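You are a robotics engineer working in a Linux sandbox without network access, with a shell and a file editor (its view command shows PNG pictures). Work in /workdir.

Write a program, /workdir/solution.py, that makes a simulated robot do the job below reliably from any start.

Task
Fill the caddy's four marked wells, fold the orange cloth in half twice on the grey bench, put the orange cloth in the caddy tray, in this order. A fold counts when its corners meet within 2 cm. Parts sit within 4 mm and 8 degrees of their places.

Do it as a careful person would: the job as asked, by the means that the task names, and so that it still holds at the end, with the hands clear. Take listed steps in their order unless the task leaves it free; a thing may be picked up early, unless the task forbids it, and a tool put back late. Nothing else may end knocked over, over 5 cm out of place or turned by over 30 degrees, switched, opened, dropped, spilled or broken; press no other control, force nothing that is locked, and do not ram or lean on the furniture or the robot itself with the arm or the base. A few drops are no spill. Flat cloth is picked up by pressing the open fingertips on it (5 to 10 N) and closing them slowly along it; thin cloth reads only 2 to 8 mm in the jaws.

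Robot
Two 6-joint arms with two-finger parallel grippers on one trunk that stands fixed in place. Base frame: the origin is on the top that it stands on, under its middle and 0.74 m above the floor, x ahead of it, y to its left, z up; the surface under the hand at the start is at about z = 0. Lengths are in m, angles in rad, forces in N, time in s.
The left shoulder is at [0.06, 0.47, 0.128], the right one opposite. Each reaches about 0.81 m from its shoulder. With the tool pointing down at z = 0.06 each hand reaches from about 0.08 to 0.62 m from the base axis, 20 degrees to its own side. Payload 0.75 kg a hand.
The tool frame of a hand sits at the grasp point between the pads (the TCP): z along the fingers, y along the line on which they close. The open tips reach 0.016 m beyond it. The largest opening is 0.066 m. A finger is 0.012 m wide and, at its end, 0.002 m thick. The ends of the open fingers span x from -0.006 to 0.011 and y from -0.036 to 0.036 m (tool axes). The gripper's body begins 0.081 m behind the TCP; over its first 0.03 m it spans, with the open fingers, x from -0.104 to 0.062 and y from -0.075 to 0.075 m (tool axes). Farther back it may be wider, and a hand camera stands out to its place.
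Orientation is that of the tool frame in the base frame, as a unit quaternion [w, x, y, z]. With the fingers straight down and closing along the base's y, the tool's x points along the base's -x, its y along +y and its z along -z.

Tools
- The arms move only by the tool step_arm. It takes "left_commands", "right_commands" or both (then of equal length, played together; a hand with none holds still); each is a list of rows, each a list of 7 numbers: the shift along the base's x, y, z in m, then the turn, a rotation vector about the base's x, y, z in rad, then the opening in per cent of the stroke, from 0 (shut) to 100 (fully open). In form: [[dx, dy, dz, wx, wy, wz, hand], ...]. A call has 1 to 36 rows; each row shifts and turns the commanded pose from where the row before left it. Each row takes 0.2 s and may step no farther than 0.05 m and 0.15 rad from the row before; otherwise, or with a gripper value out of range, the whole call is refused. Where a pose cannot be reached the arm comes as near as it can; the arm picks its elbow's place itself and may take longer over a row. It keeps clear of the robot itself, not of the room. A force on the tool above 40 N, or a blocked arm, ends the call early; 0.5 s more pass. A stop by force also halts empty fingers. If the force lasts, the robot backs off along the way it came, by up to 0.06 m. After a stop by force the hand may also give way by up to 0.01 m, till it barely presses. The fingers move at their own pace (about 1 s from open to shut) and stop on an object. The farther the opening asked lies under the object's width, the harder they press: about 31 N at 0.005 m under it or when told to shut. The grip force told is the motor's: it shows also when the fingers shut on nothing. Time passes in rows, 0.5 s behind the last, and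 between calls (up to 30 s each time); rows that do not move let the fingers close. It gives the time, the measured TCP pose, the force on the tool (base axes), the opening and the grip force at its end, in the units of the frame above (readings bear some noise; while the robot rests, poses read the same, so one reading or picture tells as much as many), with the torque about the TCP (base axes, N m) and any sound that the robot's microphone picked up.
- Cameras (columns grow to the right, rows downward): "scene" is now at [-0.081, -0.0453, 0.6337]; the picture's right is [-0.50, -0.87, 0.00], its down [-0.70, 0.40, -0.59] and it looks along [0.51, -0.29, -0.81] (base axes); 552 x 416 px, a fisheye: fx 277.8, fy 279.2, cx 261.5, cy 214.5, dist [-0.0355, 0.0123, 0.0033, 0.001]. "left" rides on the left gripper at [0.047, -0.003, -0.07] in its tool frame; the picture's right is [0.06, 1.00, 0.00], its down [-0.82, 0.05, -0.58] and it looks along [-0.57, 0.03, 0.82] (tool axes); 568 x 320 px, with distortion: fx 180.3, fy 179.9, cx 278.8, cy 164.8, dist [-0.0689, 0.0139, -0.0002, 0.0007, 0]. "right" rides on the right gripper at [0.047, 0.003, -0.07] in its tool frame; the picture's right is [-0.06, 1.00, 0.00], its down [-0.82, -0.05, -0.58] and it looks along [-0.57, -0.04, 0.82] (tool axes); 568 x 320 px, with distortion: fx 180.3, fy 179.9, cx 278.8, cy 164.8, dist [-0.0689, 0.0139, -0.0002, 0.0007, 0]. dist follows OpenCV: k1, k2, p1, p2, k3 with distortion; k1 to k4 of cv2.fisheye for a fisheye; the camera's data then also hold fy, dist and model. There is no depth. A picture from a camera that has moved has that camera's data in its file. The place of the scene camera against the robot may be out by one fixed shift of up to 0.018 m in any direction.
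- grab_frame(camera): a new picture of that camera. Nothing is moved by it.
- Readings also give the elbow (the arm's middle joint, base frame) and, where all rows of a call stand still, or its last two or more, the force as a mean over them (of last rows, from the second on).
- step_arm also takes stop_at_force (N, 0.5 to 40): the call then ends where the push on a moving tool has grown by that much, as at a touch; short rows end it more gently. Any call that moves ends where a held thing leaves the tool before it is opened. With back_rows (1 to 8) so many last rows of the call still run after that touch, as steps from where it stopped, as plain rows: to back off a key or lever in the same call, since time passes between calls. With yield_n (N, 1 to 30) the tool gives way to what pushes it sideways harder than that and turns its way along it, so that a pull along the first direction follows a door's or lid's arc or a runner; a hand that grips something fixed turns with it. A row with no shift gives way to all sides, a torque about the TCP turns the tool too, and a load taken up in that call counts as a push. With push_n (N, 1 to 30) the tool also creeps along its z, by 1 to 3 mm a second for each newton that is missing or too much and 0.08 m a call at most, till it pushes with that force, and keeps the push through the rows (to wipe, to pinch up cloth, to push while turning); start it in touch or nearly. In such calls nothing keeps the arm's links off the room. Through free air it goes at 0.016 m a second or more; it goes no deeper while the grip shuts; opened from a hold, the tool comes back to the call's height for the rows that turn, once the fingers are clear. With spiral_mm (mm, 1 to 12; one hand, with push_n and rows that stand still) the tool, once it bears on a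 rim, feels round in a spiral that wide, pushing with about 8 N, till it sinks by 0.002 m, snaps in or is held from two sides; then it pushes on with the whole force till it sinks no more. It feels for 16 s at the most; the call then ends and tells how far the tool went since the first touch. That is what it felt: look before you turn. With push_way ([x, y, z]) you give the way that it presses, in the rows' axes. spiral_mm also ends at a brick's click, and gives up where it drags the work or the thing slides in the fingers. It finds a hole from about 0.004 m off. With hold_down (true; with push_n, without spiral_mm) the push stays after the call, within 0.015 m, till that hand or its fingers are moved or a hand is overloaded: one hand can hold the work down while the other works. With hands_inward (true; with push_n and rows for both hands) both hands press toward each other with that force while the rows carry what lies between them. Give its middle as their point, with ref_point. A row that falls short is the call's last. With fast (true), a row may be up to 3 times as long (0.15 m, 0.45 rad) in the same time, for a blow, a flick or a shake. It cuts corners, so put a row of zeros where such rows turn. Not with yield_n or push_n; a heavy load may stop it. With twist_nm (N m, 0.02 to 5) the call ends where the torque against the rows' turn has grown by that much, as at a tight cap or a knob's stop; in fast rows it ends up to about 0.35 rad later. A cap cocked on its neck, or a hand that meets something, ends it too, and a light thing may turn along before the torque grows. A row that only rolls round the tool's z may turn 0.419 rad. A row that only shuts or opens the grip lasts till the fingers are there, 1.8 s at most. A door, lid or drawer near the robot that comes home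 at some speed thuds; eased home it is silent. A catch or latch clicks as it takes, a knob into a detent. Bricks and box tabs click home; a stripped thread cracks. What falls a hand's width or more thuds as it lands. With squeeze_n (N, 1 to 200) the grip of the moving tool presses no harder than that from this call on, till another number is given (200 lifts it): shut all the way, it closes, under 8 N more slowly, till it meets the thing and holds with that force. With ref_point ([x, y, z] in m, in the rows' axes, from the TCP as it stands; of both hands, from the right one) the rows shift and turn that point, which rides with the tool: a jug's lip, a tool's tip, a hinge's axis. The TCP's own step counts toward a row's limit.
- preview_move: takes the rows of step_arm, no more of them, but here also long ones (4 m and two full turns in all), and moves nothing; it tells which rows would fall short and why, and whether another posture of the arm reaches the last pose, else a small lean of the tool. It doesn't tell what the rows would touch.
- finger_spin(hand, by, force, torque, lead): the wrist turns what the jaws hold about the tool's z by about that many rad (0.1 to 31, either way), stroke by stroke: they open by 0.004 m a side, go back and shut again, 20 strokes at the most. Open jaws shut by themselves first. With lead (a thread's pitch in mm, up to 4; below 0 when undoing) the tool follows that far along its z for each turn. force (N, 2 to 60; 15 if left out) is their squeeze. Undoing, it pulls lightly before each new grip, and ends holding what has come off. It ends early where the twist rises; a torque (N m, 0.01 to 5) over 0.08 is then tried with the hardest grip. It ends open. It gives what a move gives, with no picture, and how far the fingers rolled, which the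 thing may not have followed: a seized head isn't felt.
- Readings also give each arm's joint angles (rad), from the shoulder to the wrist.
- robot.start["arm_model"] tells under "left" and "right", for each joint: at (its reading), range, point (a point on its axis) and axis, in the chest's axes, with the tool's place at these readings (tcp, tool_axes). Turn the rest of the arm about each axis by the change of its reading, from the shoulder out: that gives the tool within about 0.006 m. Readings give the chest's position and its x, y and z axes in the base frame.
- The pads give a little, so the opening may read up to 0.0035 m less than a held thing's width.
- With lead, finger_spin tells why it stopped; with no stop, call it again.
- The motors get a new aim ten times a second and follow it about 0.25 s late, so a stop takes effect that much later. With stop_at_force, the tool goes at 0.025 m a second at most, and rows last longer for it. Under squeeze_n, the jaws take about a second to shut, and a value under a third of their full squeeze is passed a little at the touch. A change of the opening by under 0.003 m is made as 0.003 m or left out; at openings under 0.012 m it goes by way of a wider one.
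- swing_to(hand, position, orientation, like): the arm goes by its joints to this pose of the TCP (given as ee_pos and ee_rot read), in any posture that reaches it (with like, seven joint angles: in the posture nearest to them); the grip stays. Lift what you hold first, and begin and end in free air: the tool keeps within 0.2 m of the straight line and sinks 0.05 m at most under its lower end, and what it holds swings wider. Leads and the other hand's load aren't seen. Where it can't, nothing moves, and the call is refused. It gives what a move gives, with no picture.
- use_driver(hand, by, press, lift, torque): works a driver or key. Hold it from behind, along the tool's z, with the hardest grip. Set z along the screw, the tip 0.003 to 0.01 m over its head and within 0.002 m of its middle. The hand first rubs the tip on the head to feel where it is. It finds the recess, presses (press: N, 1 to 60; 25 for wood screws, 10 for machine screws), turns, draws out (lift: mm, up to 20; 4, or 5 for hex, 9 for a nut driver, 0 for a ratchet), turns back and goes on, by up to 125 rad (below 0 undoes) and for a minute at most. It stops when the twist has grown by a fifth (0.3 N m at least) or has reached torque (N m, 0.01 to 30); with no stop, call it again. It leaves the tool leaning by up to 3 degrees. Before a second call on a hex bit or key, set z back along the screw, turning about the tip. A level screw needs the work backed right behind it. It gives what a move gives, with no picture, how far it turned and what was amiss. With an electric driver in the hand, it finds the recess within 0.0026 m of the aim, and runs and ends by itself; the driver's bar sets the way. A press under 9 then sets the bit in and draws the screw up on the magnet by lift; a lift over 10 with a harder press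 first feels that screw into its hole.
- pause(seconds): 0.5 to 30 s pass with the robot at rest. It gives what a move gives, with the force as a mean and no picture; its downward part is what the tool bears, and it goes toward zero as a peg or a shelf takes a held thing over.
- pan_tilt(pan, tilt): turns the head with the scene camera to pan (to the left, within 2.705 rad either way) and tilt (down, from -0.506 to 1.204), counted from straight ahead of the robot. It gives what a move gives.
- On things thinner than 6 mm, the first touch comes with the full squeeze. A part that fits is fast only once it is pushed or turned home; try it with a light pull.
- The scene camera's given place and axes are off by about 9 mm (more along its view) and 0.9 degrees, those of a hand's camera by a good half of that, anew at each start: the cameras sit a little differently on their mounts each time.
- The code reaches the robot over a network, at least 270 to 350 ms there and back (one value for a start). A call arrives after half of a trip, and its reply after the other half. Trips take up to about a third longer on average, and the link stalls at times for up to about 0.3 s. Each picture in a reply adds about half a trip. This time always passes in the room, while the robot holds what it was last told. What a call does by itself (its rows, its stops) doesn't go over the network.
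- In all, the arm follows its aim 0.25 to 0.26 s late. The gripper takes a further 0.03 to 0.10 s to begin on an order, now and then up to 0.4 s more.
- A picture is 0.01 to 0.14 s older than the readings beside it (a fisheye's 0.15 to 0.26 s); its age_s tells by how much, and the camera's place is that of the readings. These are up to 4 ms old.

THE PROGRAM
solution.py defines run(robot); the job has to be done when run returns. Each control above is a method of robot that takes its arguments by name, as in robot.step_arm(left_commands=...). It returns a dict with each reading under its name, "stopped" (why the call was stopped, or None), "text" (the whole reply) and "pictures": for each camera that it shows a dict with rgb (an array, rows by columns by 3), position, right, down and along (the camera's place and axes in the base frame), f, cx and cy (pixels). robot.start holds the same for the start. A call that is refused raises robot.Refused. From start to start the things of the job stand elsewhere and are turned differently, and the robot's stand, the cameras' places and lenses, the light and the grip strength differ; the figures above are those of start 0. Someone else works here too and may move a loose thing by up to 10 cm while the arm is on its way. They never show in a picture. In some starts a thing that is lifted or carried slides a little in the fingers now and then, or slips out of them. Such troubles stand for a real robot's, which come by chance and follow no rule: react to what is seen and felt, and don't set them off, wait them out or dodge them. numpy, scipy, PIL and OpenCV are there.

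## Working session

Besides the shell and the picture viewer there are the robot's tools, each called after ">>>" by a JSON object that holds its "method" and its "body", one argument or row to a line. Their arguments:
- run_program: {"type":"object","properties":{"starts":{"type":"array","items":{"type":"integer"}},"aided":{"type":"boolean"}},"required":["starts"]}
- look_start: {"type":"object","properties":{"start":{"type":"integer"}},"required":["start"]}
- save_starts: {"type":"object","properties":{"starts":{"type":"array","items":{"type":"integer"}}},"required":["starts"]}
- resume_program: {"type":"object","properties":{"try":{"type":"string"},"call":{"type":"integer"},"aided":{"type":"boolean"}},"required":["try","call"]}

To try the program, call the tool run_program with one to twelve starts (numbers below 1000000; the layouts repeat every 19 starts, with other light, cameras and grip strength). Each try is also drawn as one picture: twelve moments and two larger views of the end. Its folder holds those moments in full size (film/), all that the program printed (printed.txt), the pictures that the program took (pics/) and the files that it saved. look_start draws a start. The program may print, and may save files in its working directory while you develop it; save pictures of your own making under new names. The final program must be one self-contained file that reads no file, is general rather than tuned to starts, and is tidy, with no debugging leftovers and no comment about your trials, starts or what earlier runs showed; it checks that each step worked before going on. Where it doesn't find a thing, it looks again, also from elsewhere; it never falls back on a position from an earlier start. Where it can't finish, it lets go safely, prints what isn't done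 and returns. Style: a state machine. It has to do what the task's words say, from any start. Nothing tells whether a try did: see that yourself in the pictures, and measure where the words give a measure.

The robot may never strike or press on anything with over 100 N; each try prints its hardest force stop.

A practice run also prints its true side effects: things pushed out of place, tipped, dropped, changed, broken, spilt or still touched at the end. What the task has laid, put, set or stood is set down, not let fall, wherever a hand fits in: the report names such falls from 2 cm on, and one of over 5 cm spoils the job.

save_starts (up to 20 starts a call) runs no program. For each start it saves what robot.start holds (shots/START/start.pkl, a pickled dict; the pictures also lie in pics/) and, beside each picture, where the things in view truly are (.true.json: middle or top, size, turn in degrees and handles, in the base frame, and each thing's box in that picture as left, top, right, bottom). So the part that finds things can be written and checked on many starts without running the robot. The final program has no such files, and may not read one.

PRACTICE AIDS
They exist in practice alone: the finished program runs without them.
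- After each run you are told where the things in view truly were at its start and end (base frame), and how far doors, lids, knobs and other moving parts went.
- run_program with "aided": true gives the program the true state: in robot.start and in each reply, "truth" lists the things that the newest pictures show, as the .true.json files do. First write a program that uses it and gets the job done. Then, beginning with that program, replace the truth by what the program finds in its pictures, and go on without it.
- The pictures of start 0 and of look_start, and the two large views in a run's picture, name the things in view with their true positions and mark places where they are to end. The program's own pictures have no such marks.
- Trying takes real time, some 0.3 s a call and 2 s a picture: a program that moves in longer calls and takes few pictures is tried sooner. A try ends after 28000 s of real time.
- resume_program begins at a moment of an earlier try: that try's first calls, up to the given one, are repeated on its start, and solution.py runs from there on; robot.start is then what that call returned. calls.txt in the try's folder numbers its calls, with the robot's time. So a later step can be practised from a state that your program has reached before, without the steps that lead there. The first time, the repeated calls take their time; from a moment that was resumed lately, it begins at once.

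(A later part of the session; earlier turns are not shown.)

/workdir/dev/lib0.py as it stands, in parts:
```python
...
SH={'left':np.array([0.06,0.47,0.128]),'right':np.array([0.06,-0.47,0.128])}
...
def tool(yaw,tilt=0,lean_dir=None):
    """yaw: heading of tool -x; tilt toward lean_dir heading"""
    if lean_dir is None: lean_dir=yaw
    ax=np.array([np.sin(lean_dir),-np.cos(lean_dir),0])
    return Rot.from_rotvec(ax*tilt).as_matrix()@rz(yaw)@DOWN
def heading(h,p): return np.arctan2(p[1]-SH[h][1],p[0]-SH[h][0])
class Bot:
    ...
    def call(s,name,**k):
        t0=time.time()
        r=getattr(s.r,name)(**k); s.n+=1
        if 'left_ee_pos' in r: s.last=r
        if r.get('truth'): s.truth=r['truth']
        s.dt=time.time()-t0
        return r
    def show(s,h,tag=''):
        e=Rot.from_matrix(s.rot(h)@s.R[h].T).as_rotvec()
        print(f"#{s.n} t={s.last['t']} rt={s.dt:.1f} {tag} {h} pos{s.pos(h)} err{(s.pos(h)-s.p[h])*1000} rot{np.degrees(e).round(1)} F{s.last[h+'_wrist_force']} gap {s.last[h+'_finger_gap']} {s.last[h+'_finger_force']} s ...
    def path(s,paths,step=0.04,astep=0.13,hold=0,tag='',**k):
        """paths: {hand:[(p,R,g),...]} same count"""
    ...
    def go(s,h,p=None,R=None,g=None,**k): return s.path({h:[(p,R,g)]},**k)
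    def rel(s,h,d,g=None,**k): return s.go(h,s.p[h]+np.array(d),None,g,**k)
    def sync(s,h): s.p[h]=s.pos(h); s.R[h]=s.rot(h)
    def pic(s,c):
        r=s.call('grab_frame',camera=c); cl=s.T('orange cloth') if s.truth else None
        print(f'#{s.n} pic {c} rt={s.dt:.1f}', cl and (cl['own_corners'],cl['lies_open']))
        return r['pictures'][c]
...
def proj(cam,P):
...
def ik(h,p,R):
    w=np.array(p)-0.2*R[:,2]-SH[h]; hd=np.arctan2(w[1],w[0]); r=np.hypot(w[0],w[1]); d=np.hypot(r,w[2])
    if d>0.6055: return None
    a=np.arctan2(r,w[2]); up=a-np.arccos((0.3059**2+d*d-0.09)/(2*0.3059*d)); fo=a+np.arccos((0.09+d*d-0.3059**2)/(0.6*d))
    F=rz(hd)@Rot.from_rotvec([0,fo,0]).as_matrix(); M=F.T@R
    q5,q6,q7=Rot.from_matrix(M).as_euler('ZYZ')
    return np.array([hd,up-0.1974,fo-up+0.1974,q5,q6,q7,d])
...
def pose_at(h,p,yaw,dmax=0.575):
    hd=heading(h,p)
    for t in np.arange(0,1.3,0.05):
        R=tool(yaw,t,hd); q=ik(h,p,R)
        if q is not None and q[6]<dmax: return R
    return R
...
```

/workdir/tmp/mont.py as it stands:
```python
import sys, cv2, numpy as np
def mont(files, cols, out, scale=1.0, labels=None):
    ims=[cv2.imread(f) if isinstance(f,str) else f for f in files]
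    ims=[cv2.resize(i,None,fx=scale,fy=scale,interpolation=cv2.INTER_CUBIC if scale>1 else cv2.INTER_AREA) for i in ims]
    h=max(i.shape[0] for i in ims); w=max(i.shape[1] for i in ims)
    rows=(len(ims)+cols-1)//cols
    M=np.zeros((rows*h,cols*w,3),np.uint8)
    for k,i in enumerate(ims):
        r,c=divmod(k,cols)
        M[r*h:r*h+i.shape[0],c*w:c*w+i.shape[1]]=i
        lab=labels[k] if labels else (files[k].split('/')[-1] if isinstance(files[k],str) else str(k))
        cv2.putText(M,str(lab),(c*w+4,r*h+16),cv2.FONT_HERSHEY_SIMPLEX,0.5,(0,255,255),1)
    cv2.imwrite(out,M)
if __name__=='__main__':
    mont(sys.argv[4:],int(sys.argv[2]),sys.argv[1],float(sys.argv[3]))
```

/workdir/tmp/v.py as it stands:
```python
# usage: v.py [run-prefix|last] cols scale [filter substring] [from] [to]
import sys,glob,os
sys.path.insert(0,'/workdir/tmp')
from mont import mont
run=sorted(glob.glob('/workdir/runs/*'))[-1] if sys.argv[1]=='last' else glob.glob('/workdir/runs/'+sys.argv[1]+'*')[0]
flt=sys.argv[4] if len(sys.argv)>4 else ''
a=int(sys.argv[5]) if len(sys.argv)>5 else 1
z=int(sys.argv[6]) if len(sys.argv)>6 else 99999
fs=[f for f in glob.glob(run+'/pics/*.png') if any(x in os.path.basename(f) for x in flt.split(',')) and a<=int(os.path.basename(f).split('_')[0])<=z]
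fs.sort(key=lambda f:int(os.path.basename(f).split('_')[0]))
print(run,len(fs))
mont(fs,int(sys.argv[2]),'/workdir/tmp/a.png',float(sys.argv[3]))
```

View /workdir/tmp/a.png

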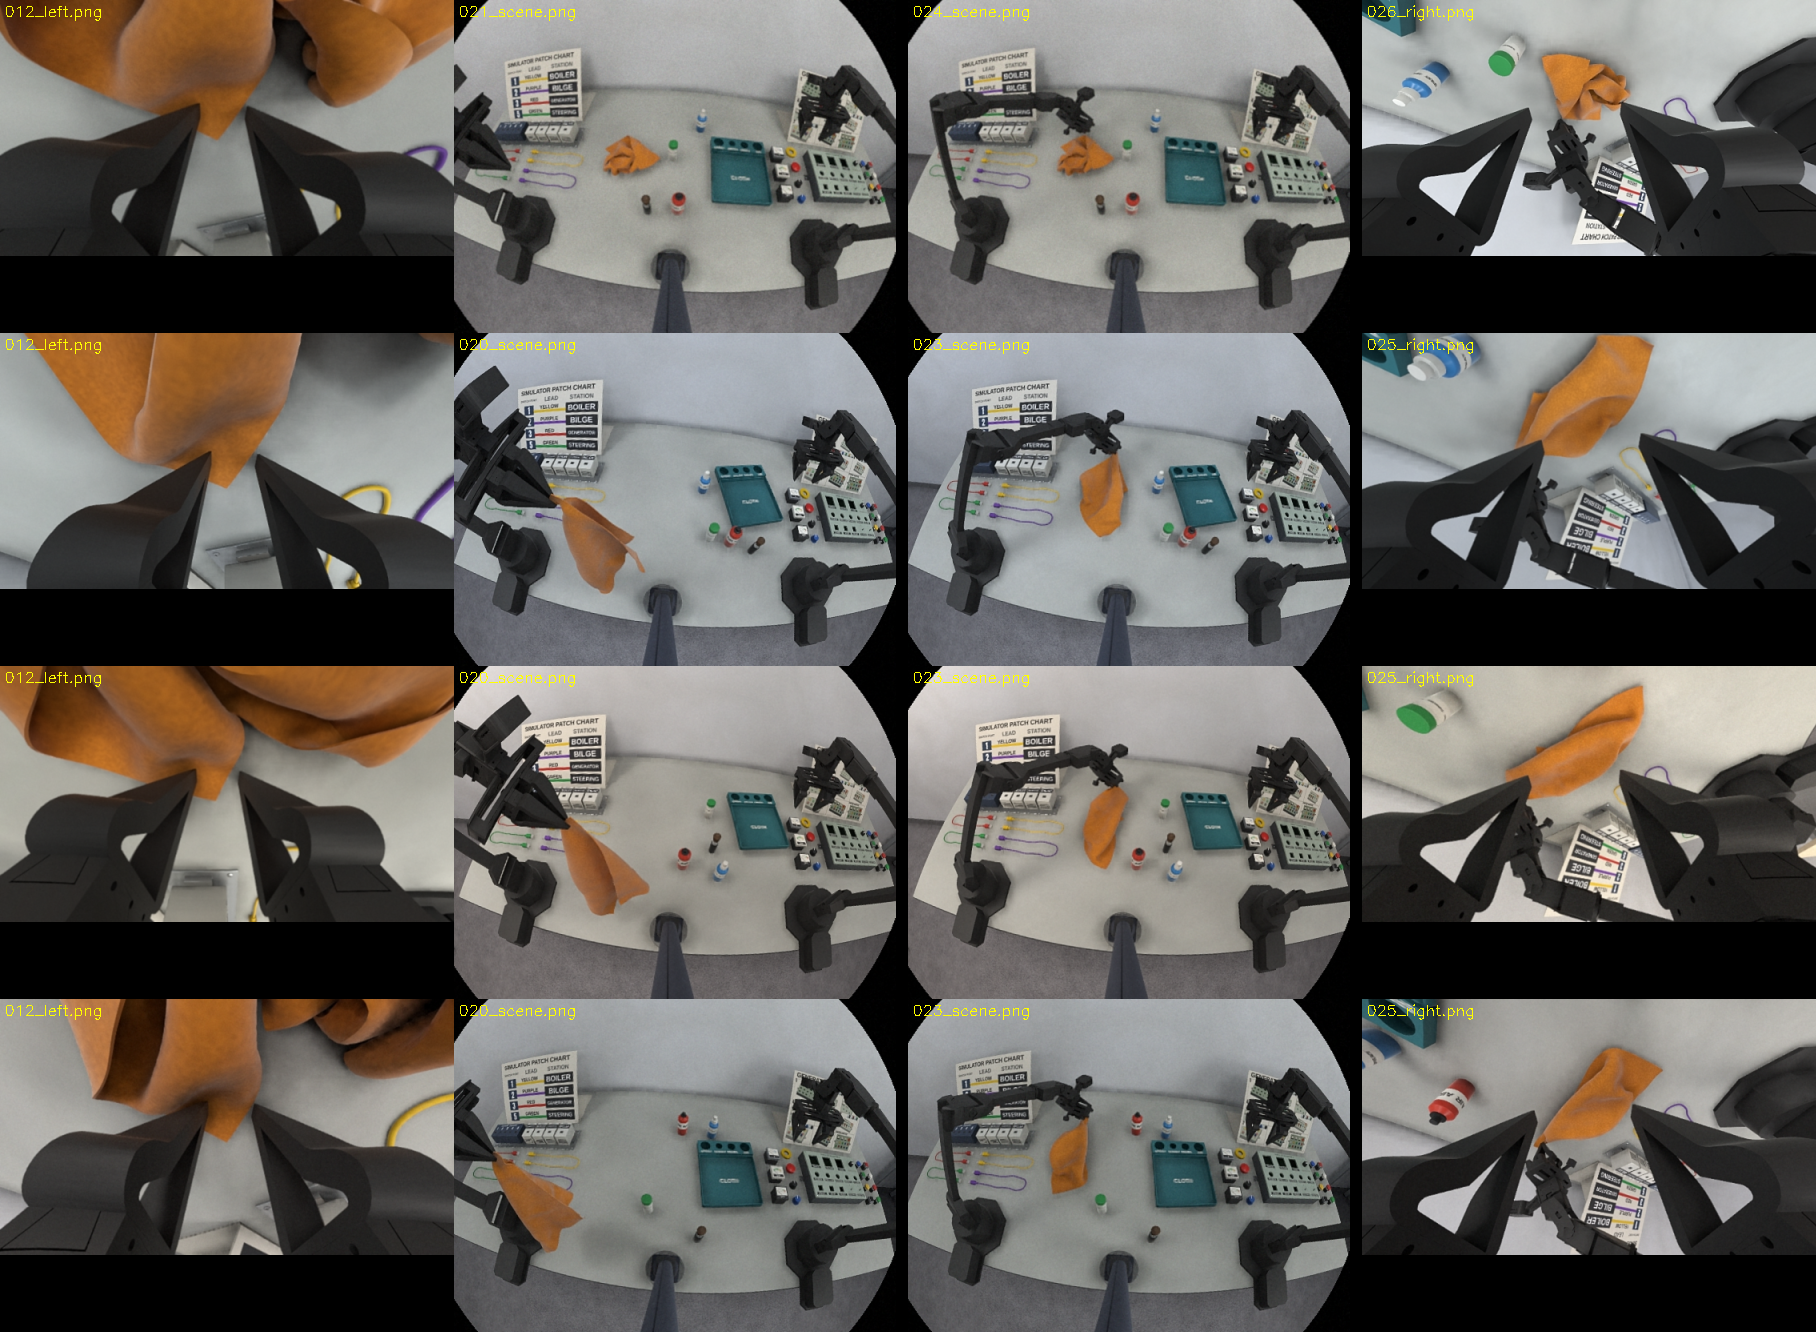

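```bash
cd /workdir
python3 - <<'EOF'
import re
s=open('/workdir/dev/lib0.py').read()
s=s.replace("        s.n=0\n","        s.n=0; s.data=[]; s.f=open('log.txt','w')\n    def log(s,*a): print(*a,file=s.f,flush=True)\n    def save(s): pickle.dump(s.data,open('data.pkl','wb'))\n")
s=s.replace("        s.dt=time.time()-t0\n","""        s.dt=time.time()-t0
        s.data.append(dict(name=name,k={a:v for a,v in k.items()},cmd={h:(s.p[h].copy(),s.R[h].copy(),s.g[h]) for h in SH},r={a:v for a,v in r.items() if a!='text'}))
        if 'commanded pose is now' in (r['stopped'] or ''):
            for h in SH:
                if h+'_commands' in k: s.sync(h)
""")
s=s.replace('        print(f"#','        s.log(f"#').replace("        print(f'#","        s.log(f'#")
open('/workdir/dev/lib0.py','w').write(s)
EOF
cat > dev/e2.py <<'EOF'
def run(robot):
    b=Bot(robot)
    try: main(b)
    finally: b.save()
def main(b):
    b.call('pan_tilt',pan=0.0,tilt=1.0)
    b.path({'left':[([0.22,0.5,0.25],tool(0),None)],'right':[([0.25,-0.45,0.25],tool(0),None)]})
    b.pic('scene')
    T={t['name']:t for t in b.truth}
    c=np.array(T['teal caddy']['centre']); a=np.radians(T['teal caddy']['yaw'])
    ex=np.array([np.cos(a),np.sin(a),0]); ey=np.array([-np.sin(a),np.cos(a),0])
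    w=c+0.1*ey; w[2]=0
    h='right'; hd=heading(h,w)
    for dyaw,t,z,off in [(0,0,0.2,0.05),(0,0,0.13,0.04),(0.8,0,0.13,0.04),(-0.8,0,0.13,0.04),(-0.6,0.5,0.12,0.02),(0,0.5,0.12,0.02),(0.6,0.5,0.12,0.02),(0,0.25,0.15,0.04)]:
        y=hd+dyaw; p=w+[off*np.cos(y),off*np.sin(y),z]
        R=tool(y,t); q=ik(h,p,R)
        if q is None or q[6]>0.595: continue
        b.go(h,p,R,hold=1); b.pic(h)
    for name in ['small spray bottle','lens brush','swab tube','air duster can']:
        p=np.array(T[name]['centre']); H=T[name]['size'][2]; p[2]=0
        hd=heading(h,p); R=tool(hd,0.55); u=np.array([np.cos(hd),np.sin(hd),0])
        if ik(h,p+[0,0,0.15],R) is None: continue
        b.go(h,[*b.p[h][:2],0.19])
        b.go(h,p+[0,0,0.19]-0.03*u,R); b.go(h,p+[0,0,0.15]-0.02*u,R,hold=1); b.pic(h)
        b.go(h,p+[0,0,0.115]-0.02*u,R,hold=1); b.pic(h)
    b.go(h,[*b.p[h][:2],0.2]); b.go(h,[0.25,-0.45,0.25],tool(0))
    h='left'; rng=np.random.default_rng(0)
    for i in range(8):
        p=np.array([rng.uniform(0.15,0.4),rng.uniform(0.1,0.3),rng.uniform(0.15,0.25)])
        b.go(h,p,pose_at(h,p,rng.uniform(-2,0.5)))
        b.rel(h,rng.uniform(-0.01,0.01,3))
    for g in (100,50,0):
        b.go(h,g=g,hold=2); b.pic(h)
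EOF
cat dev/lib0.py dev/e2.py > solution.py
```

```text
(no output)
```

>>> {"method": "run_program", "body": {
  "starts": [20,22,29,30,34],
  "aided": true
}}

```text
start 20: the program ran to its end; ended at 97 s after 67 calls; force stops 0; side effects: none; picture: runs/008_start20/film.png
truly, at the start (base frame, m): teal caddy middle [0.331, -0.209, 0.014], turned -90.0 degrees; small spray bottle middle [0.506, -0.073, 0.05], turned 97.0 degrees; lens brush middle [0.165, 0.079, 0.048], turned -91.0 degrees; swab tube middle [0.363, 0.021, 0.04], turned -113.0 degrees; air duster can middle [0.18, -0.006, 0.05], turned 16.0 degrees; orange cloth middle [0.342, 0.166, 0.018], its own corners [[0.298, 0.245, 0.008], [0.333, 0.17, 0.001], [0.292, 0.124, 0.022], [0.394, 0.255, 0.001]], 27% lying open; grey bench top [0.341, -0.025, 0.0], turned -90.0 degrees; caddy tray top [0.303, -0.209, 0.004], turned -90.0 degrees; white panel meter middle [0.326, -0.36, 0.021], turned -90.0 degrees; black panel meter middle [0.246, -0.36, 0.021], turned -90.0 degrees; grey panel meter middle [0.406, -0.36, 0.021], turned -90.0 degrees; yellow patch lead middle [0.325, 0.434, 0.003]; red mushroom head middle [0.364, -0.438, 0.013], turned -90.0 degrees; black pointer knob middle [0.298, -0.438, 0.01], turned -90.0 degrees; purple patch lead middle [0.237, 0.434, 0.003]; blue pointer knob middle [0.237, -0.438, 0.01], turned -90.0 degrees
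truly, at the end (base frame, m): teal caddy middle [0.331, -0.209, 0.014], turned -90.0 degrees; small spray bottle middle [0.506, -0.073, 0.05], turned 97.0 degrees; lens brush middle [0.165, 0.079, 0.048], turned -91.0 degrees; swab tube middle [0.363, 0.021, 0.04], turned -113.0 degrees; air duster can middle [0.18, -0.006, 0.05], turned 16.0 degrees; orange cloth middle [0.342, 0.166, 0.018], its own corners [[0.298, 0.245, 0.008], [0.333, 0.17, 0.001], [0.292, 0.124, 0.022], [0.394, 0.255, 0.001]], 27% lying open; grey bench top [0.341, -0.025, 0.0], turned -90.0 degrees; caddy tray top [0.303, -0.209, 0.004], turned -90.0 degrees; yellow patch lead middle [0.325, 0.434, 0.003]; blue pointer knob middle [0.237, -0.438, 0.01], turned -90.0 degrees; black panel meter middle [0.246, -0.36, 0.021], turned -90.0 degrees; black pointer knob middle [0.298, -0.438, 0.01], turned -90.0 degrees; white panel meter middle [0.326, -0.36, 0.021], turned -90.0 degrees; purple patch lead middle [0.237, 0.434, 0.003]; red mushroom head middle [0.364, -0.438, 0.013], turned -90.0 degrees; grey panel meter middle [0.406, -0.36, 0.021], turned -90.0 degrees

start 22: the program ran to its end; ended at 98 s after 67 calls; force stops 0; side effects: none; picture: runs/008_start22/film.png
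truly, at the start (base frame, m): teal caddy middle [0.516, -0.179, 0.014], turned 108.0 degrees; small spray bottle middle [0.201, -0.143, 0.05], turned -166.0 degrees; lens brush middle [0.18, -0.049, 0.048], turned 2.0 degrees; swab tube middle [0.533, -0.012, 0.04], turned 11.0 degrees; air duster can middle [0.358, 0.005, 0.05], turned -92.0 degrees; orange cloth middle [0.323, 0.14, 0.02], its own corners [[0.249, 0.206, 0.016], [0.293, 0.138, 0.003], [0.28, 0.088, 0.001], [0.392, 0.219, 0.001]], 27% lying open; grey bench top [0.341, -0.025, 0.0], turned -90.0 degrees; caddy tray top [0.542, -0.171, 0.004], turned 108.0 degrees; white panel meter middle [0.326, -0.36, 0.021], turned -90.0 degrees; black panel meter middle [0.246, -0.36, 0.021], turned -90.0 degrees; grey panel meter middle [0.406, -0.36, 0.021], turned -90.0 degrees; yellow patch lead middle [0.325, 0.434, 0.003]; purple patch lead middle [0.237, 0.434, 0.003]; red mushroom head middle [0.364, -0.438, 0.013], turned -90.0 degrees; black pointer knob middle [0.298, -0.438, 0.01], turned -90.0 degrees; blue pointer knob middle [0.237, -0.438, 0.01], turned -90.0 degrees
truly, at the end (base frame, m): teal caddy middle [0.516, -0.179, 0.014], turned 108.0 degrees; small spray bottle middle [0.201, -0.143, 0.05], turned -166.0 degrees; lens brush middle [0.18, -0.049, 0.048], turned 2.0 degrees; swab tube middle [0.533, -0.012, 0.04], turned 11.0 degrees; air duster can middle [0.358, 0.005, 0.05], turned -92.0 degrees; orange cloth middle [0.323, 0.14, 0.02], its own corners [[0.249, 0.206, 0.016], [0.293, 0.138, 0.003], [0.28, 0.088, 0.001], [0.392, 0.219, 0.001]], 27% lying open; grey bench top [0.341, -0.025, 0.0], turned -90.0 degrees; caddy tray top [0.542, -0.171, 0.004], turned 108.0 degrees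; yellow patch lead middle [0.325, 0.434, 0.003]; blue pointer knob middle [0.237, -0.438, 0.01], turned -90.0 degrees; black pointer knob middle [0.298, -0.438, 0.01], turned -90.0 degrees; black panel meter middle [0.246, -0.36, 0.021], turned -90.0 degrees; white panel meter middle [0.326, -0.36, 0.021], turned -90.0 degrees; purple patch lead middle [0.237, 0.434, 0.003]; red mushroom head middle [0.364, -0.438, 0.013], turned -90.0 degrees; grey panel meter middle [0.406, -0.36, 0.021], turned -90.0 degrees

start 29: the program ran to its end; ended at 87 s after 61 calls; force stops 0; side effects: none; picture: runs/008_start29/film.png
truly, at the start (base frame, m): teal caddy middle [0.432, -0.151, 0.014], turned 77.0 degrees; small spray bottle middle [0.457, 0.091, 0.05], turned 85.0 degrees; lens brush middle [0.229, -0.024, 0.048], turned 118.0 degrees; swab tube middle [0.326, 0.013, 0.04], turned 76.0 degrees; air duster can middle [0.193, 0.044, 0.05], turned -169.0 degrees; orange cloth middle [0.395, 0.181, 0.017], its own corners [[0.3, 0.232, 0.005], [0.365, 0.179, 0.001], [0.414, 0.127, 0.039], [0.45, 0.285, 0.001]], 33% lying open; grey bench top [0.341, -0.025, 0.0], turned -90.0 degrees; caddy tray top [0.459, -0.157, 0.004], turned 77.0 degrees; grey panel meter middle [0.406, -0.36, 0.021], turned -90.0 degrees; white panel meter middle [0.326, -0.36, 0.021], turned -90.0 degrees; black panel meter middle [0.246, -0.36, 0.021], turned -90.0 degrees; red mushroom head middle [0.364, -0.438, 0.013], turned -90.0 degrees; black pointer knob middle [0.298, -0.438, 0.01], turned -90.0 degrees; yellow stop collar middle [0.441, -0.443, 0.005], turned -90.0 degrees; blue pointer knob middle [0.237, -0.438, 0.01], turned -90.0 degrees; yellow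 patch lead middle [0.326, 0.434, 0.003]
truly, at the end (base frame, m): teal caddy middle [0.432, -0.151, 0.014], turned 77.0 degrees; small spray bottle middle [0.457, 0.091, 0.05], turned 85.0 degrees; lens brush middle [0.229, -0.024, 0.048], turned 118.0 degrees; swab tube middle [0.326, 0.013, 0.04], turned 76.0 degrees; air duster can middle [0.193, 0.044, 0.05], turned -169.0 degrees; orange cloth middle [0.395, 0.181, 0.017], its own corners [[0.3, 0.232, 0.005], [0.365, 0.179, 0.001], [0.414, 0.127, 0.039], [0.45, 0.285, 0.001]], 33% lying open; grey bench top [0.341, -0.025, 0.0], turned -90.0 degrees; caddy tray top [0.459, -0.157, 0.004], turned 77.0 degrees; yellow patch lead middle [0.326, 0.434, 0.003]; blue pointer knob middle [0.237, -0.438, 0.01], turned -90.0 degrees; black pointer knob middle [0.298, -0.438, 0.01], turned -90.0 degrees; black panel meter middle [0.246, -0.36, 0.021], turned -90.0 degrees; white panel meter middle [0.326, -0.36, 0.021], turned -90.0 degrees; red mushroom head middle [0.364, -0.438, 0.013], turned -90.0 degrees; purple patch lead middle [0.238, 0.434, 0.003]; grey panel meter middle [0.406, -0.36, 0.021], turned -90.0 degrees

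start 30: the program ran to its end; ended at 87 s after 61 calls; force stops 0; side effects: none; picture: runs/008_start30/film.png
truly, at the start (base frame, m): teal caddy middle [0.283, -0.191, 0.014], turned -82.0 degrees; small spray bottle middle [0.184, 0.095, 0.05], turned -57.0 degrees; lens brush middle [0.475, 0.086, 0.048], turned -14.0 degrees; swab tube middle [0.483, -0.113, 0.04], turned -50.0 degrees; air duster can middle [0.363, -0.024, 0.05], turned -63.0 degrees; orange cloth middle [0.363, 0.191, 0.02], its own corners [[0.298, 0.259, 0.015], [0.345, 0.192, 0.001], [0.309, 0.155, 0.001], [0.442, 0.245, 0.001]], 24% lying open; grey bench top [0.341, -0.025, 0.0], turned -90.0 degrees; caddy tray top [0.256, -0.195, 0.004], turned -82.0 degrees; white panel meter middle [0.326, -0.36, 0.021], turned -90.0 degrees; grey panel meter middle [0.406, -0.36, 0.021], turned -90.0 degrees; black panel meter middle [0.246, -0.36, 0.021], turned -90.0 degrees; red mushroom head middle [0.364, -0.438, 0.013], turned -90.0 degrees; black pointer knob middle [0.298, -0.438, 0.01], turned -90.0 degrees; yellow stop collar middle [0.441, -0.443, 0.005], turned -90.0 degrees; blue pointer knob middle [0.237, -0.438, 0.01], turned -90.0 degrees; yellow patch lead middle [0.325, 0.434, 0.003]
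truly, at the end (base frame, m): teal caddy middle [0.283, -0.191, 0.014], turned -82.0 degrees; small spray bottle middle [0.184, 0.095, 0.05], turned -57.0 degrees; lens brush middle [0.475, 0.086, 0.048], turned -14.0 degrees; swab tube middle [0.483, -0.113, 0.04], turned -50.0 degrees; air duster can middle [0.363, -0.024, 0.05], turned -63.0 degrees; orange cloth middle [0.363, 0.191, 0.02], its own corners [[0.298, 0.259, 0.015], [0.345, 0.192, 0.001], [0.309, 0.155, 0.001], [0.442, 0.245, 0.001]], 24% lying open; grey bench top [0.341, -0.025, 0.0], turned -90.0 degrees; caddy tray top [0.256, -0.195, 0.004], turned -82.0 degrees; blue pointer knob middle [0.237, -0.438, 0.01], turned -90.0 degrees; yellow patch lead middle [0.325, 0.434, 0.003]; black pointer knob middle [0.298, -0.438, 0.01], turned -90.0 degrees; black panel meter middle [0.246, -0.36, 0.021], turned -90.0 degrees; white panel meter middle [0.326, -0.36, 0.021], turned -90.0 degrees; red mushroom head middle [0.364, -0.438, 0.013], turned -90.0 degrees; purple patch lead middle [0.237, 0.434, 0.003]; grey panel meter middle [0.406, -0.36, 0.021], turned -90.0 degrees

start 34: the program ran to its end; ended at 93 s after 65 calls; force stops 0; side effects: none; picture: runs/008_start34/film.png
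truly, at the start (base frame, m): teal caddy middle [0.395, -0.271, 0.014], turned -77.0 degrees; small spray bottle middle [0.394, -0.099, 0.05], turned 68.0 degrees; lens brush middle [0.18, -0.262, 0.048], turned 64.0 degrees; swab tube middle [0.214, -0.124, 0.04], turned 91.0 degrees; air duster can middle [0.206, -0.189, 0.05], turned 176.0 degrees; orange cloth middle [0.371, 0.09, 0.018], its own corners [[0.28, 0.132, 0.017], [0.322, 0.093, 0.001], [0.361, 0.042, 0.017], [0.425, 0.198, 0.001]], 32% lying open; grey bench top [0.341, -0.125, 0.0], turned -90.0 degrees; caddy tray top [0.368, -0.277, 0.004], turned -77.0 degrees; white panel meter middle [0.326, -0.46, 0.021], turned -90.0 degrees; grey panel meter middle [0.406, -0.46, 0.021], turned -90.0 degrees; black panel meter middle [0.246, -0.46, 0.021], turned -90.0 degrees; red mushroom head middle [0.364, -0.538, 0.013], turned -90.0 degrees; black pointer knob middle [0.298, -0.538, 0.01], turned -90.0 degrees; yellow stop collar middle [0.441, -0.543, 0.005], turned -90.0 degrees; blue pointer knob middle [0.237, -0.538, 0.01], turned -90.0 degrees; yellow patch lead middle [0.326, 0.334, 0.003]
truly, at the end (base frame, m): teal caddy middle [0.395, -0.271, 0.014], turned -77.0 degrees; small spray bottle middle [0.394, -0.099, 0.05], turned 68.0 degrees; lens brush middle [0.18, -0.262, 0.048], turned 64.0 degrees; swab tube middle [0.214, -0.124, 0.04], turned 91.0 degrees; air duster can middle [0.206, -0.189, 0.05], turned 176.0 degrees; orange cloth middle [0.371, 0.09, 0.018], its own corners [[0.28, 0.132, 0.017], [0.322, 0.093, 0.001], [0.361, 0.042, 0.017], [0.425, 0.198, 0.001]], 32% lying open; grey bench top [0.341, -0.125, 0.0], turned -90.0 degrees; caddy tray top [0.368, -0.277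, 0.004], turned -77.0 degrees; yellow patch lead middle [0.326, 0.334, 0.003]; purple patch lead middle [0.238, 0.334, 0.003]; black panel meter middle [0.246, -0.46, 0.021], turned -90.0 degrees; white panel meter middle [0.326, -0.46, 0.021], turned -90.0 degrees; blue pointer knob middle [0.237, -0.538, 0.01], turned -90.0 degrees; black pointer knob middle [0.298, -0.538, 0.01], turned -90.0 degrees; yellow network plug middle [0.347, 0.47, 0.007], turned 0.0 degrees; yellow network plug middle [0.305, 0.47, 0.007], turned 0.0 degrees
```

```bash
cd /workdir; ls runs/008_start20; python3 tmp/v.py 008_start20 3 1.0 right
```

```text
calls.txt
data.pkl
film
film.png
log.txt
pics
printed.txt
solution.py
/workdir/runs/008_start20 16
```

View /workdir/tmp/a.png

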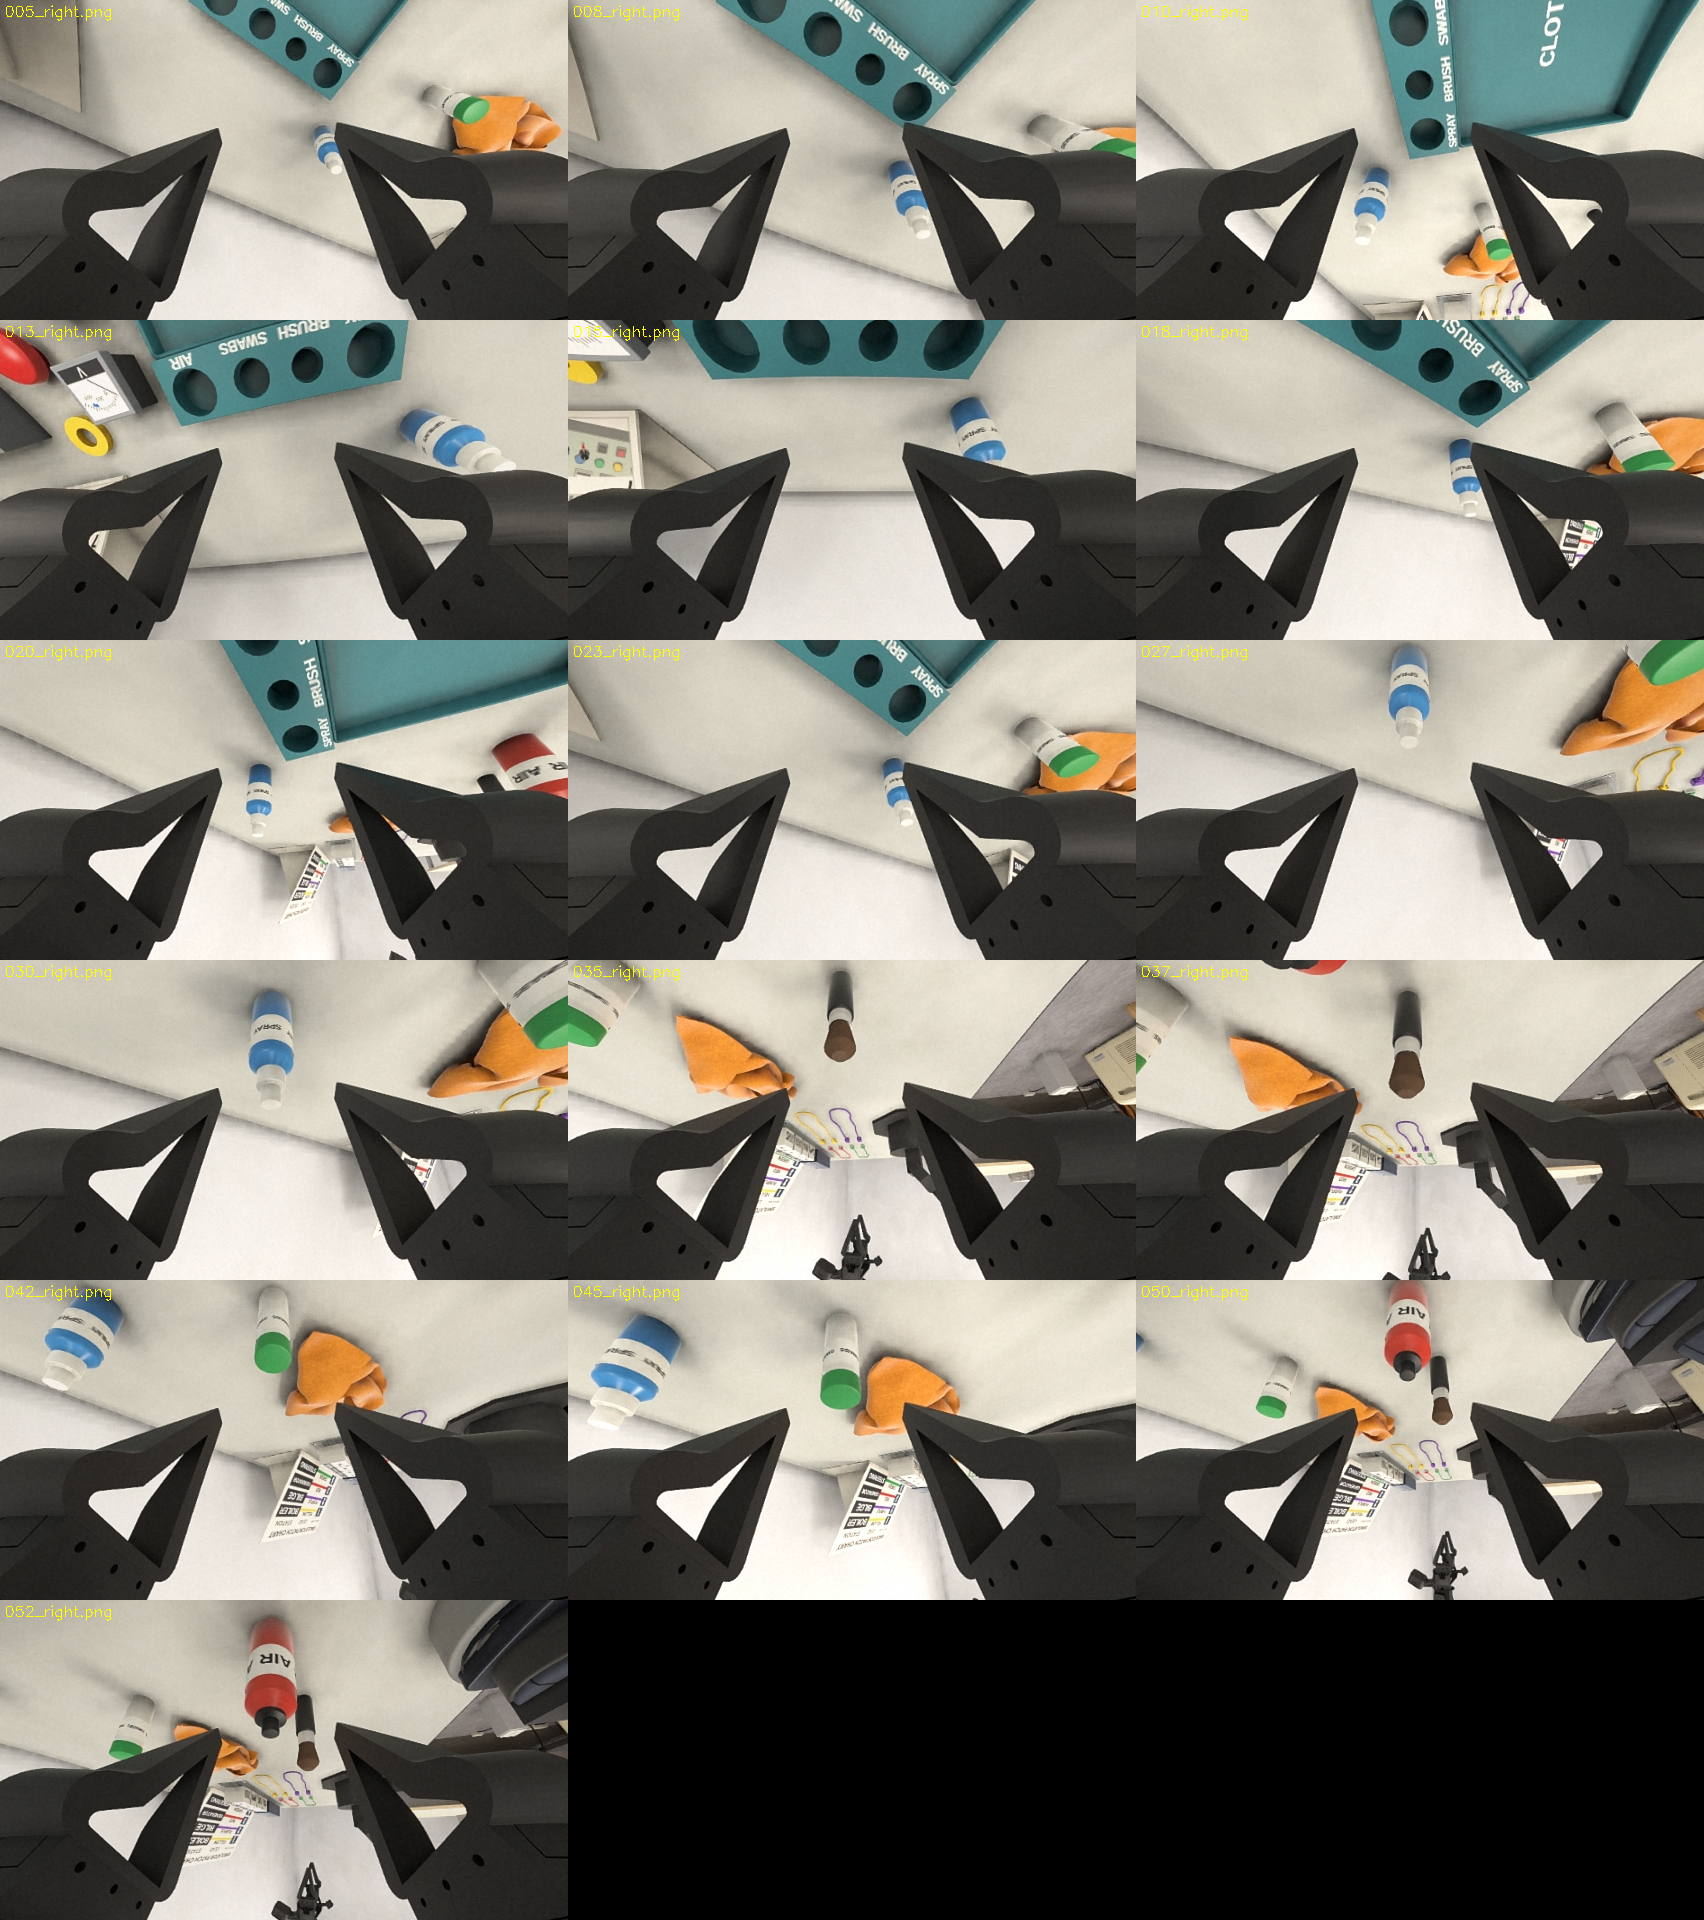

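```bash
cd /workdir; cat > tmp/rect.py <<'EOF'
import sys,glob; sys.path.insert(0,'/workdir/tmp'); sys.path.insert(0,'/workdir/dev')
from lib0 import *
from mont import mont
ims=[];labs=[]
for run in sorted(glob.glob('runs/008_*')):
    D=pickle.load(open(run+'/data.pkl','rb'))
    T={t['name']:t for t in D[2]['r']['truth']}
    c=np.array(T['teal caddy']['centre']); a=np.radians(T['teal caddy']['yaw'])
    u,v=np.meshgrid(np.arange(-0.12,0.12,0.0007),np.arange(0.15,0.03,-0.0007))
    P=np.stack([c[0]+u*np.cos(a)-v*np.sin(a),c[1]+u*np.sin(a)+v*np.cos(a),0*u+0.028],-1)
    pics=[d['r']['pictures'] for d in D if d['name']=='grab_frame']
    for p in [pics[0]]+pics[1:8:2]:
        cam=list(p.values())[0]; m=proj(cam,P).astype(np.float32)
        im=cv2.remap(cam['rgb'][...,::-1].copy(),m[...,0],m[...,1],cv2.INTER_LINEAR)
        cv2.rectangle(im,(int(0.02/0.0007),int(0.0275/0.0007)),(int(0.22/0.0007),200),(0,0,255),1)
        ims.append(im); labs.append(run[-2:])
mont(ims,5,'tmp/a.png',1,labs)
EOF
python3 tmp/rect.py
```

```text
(no output)
```

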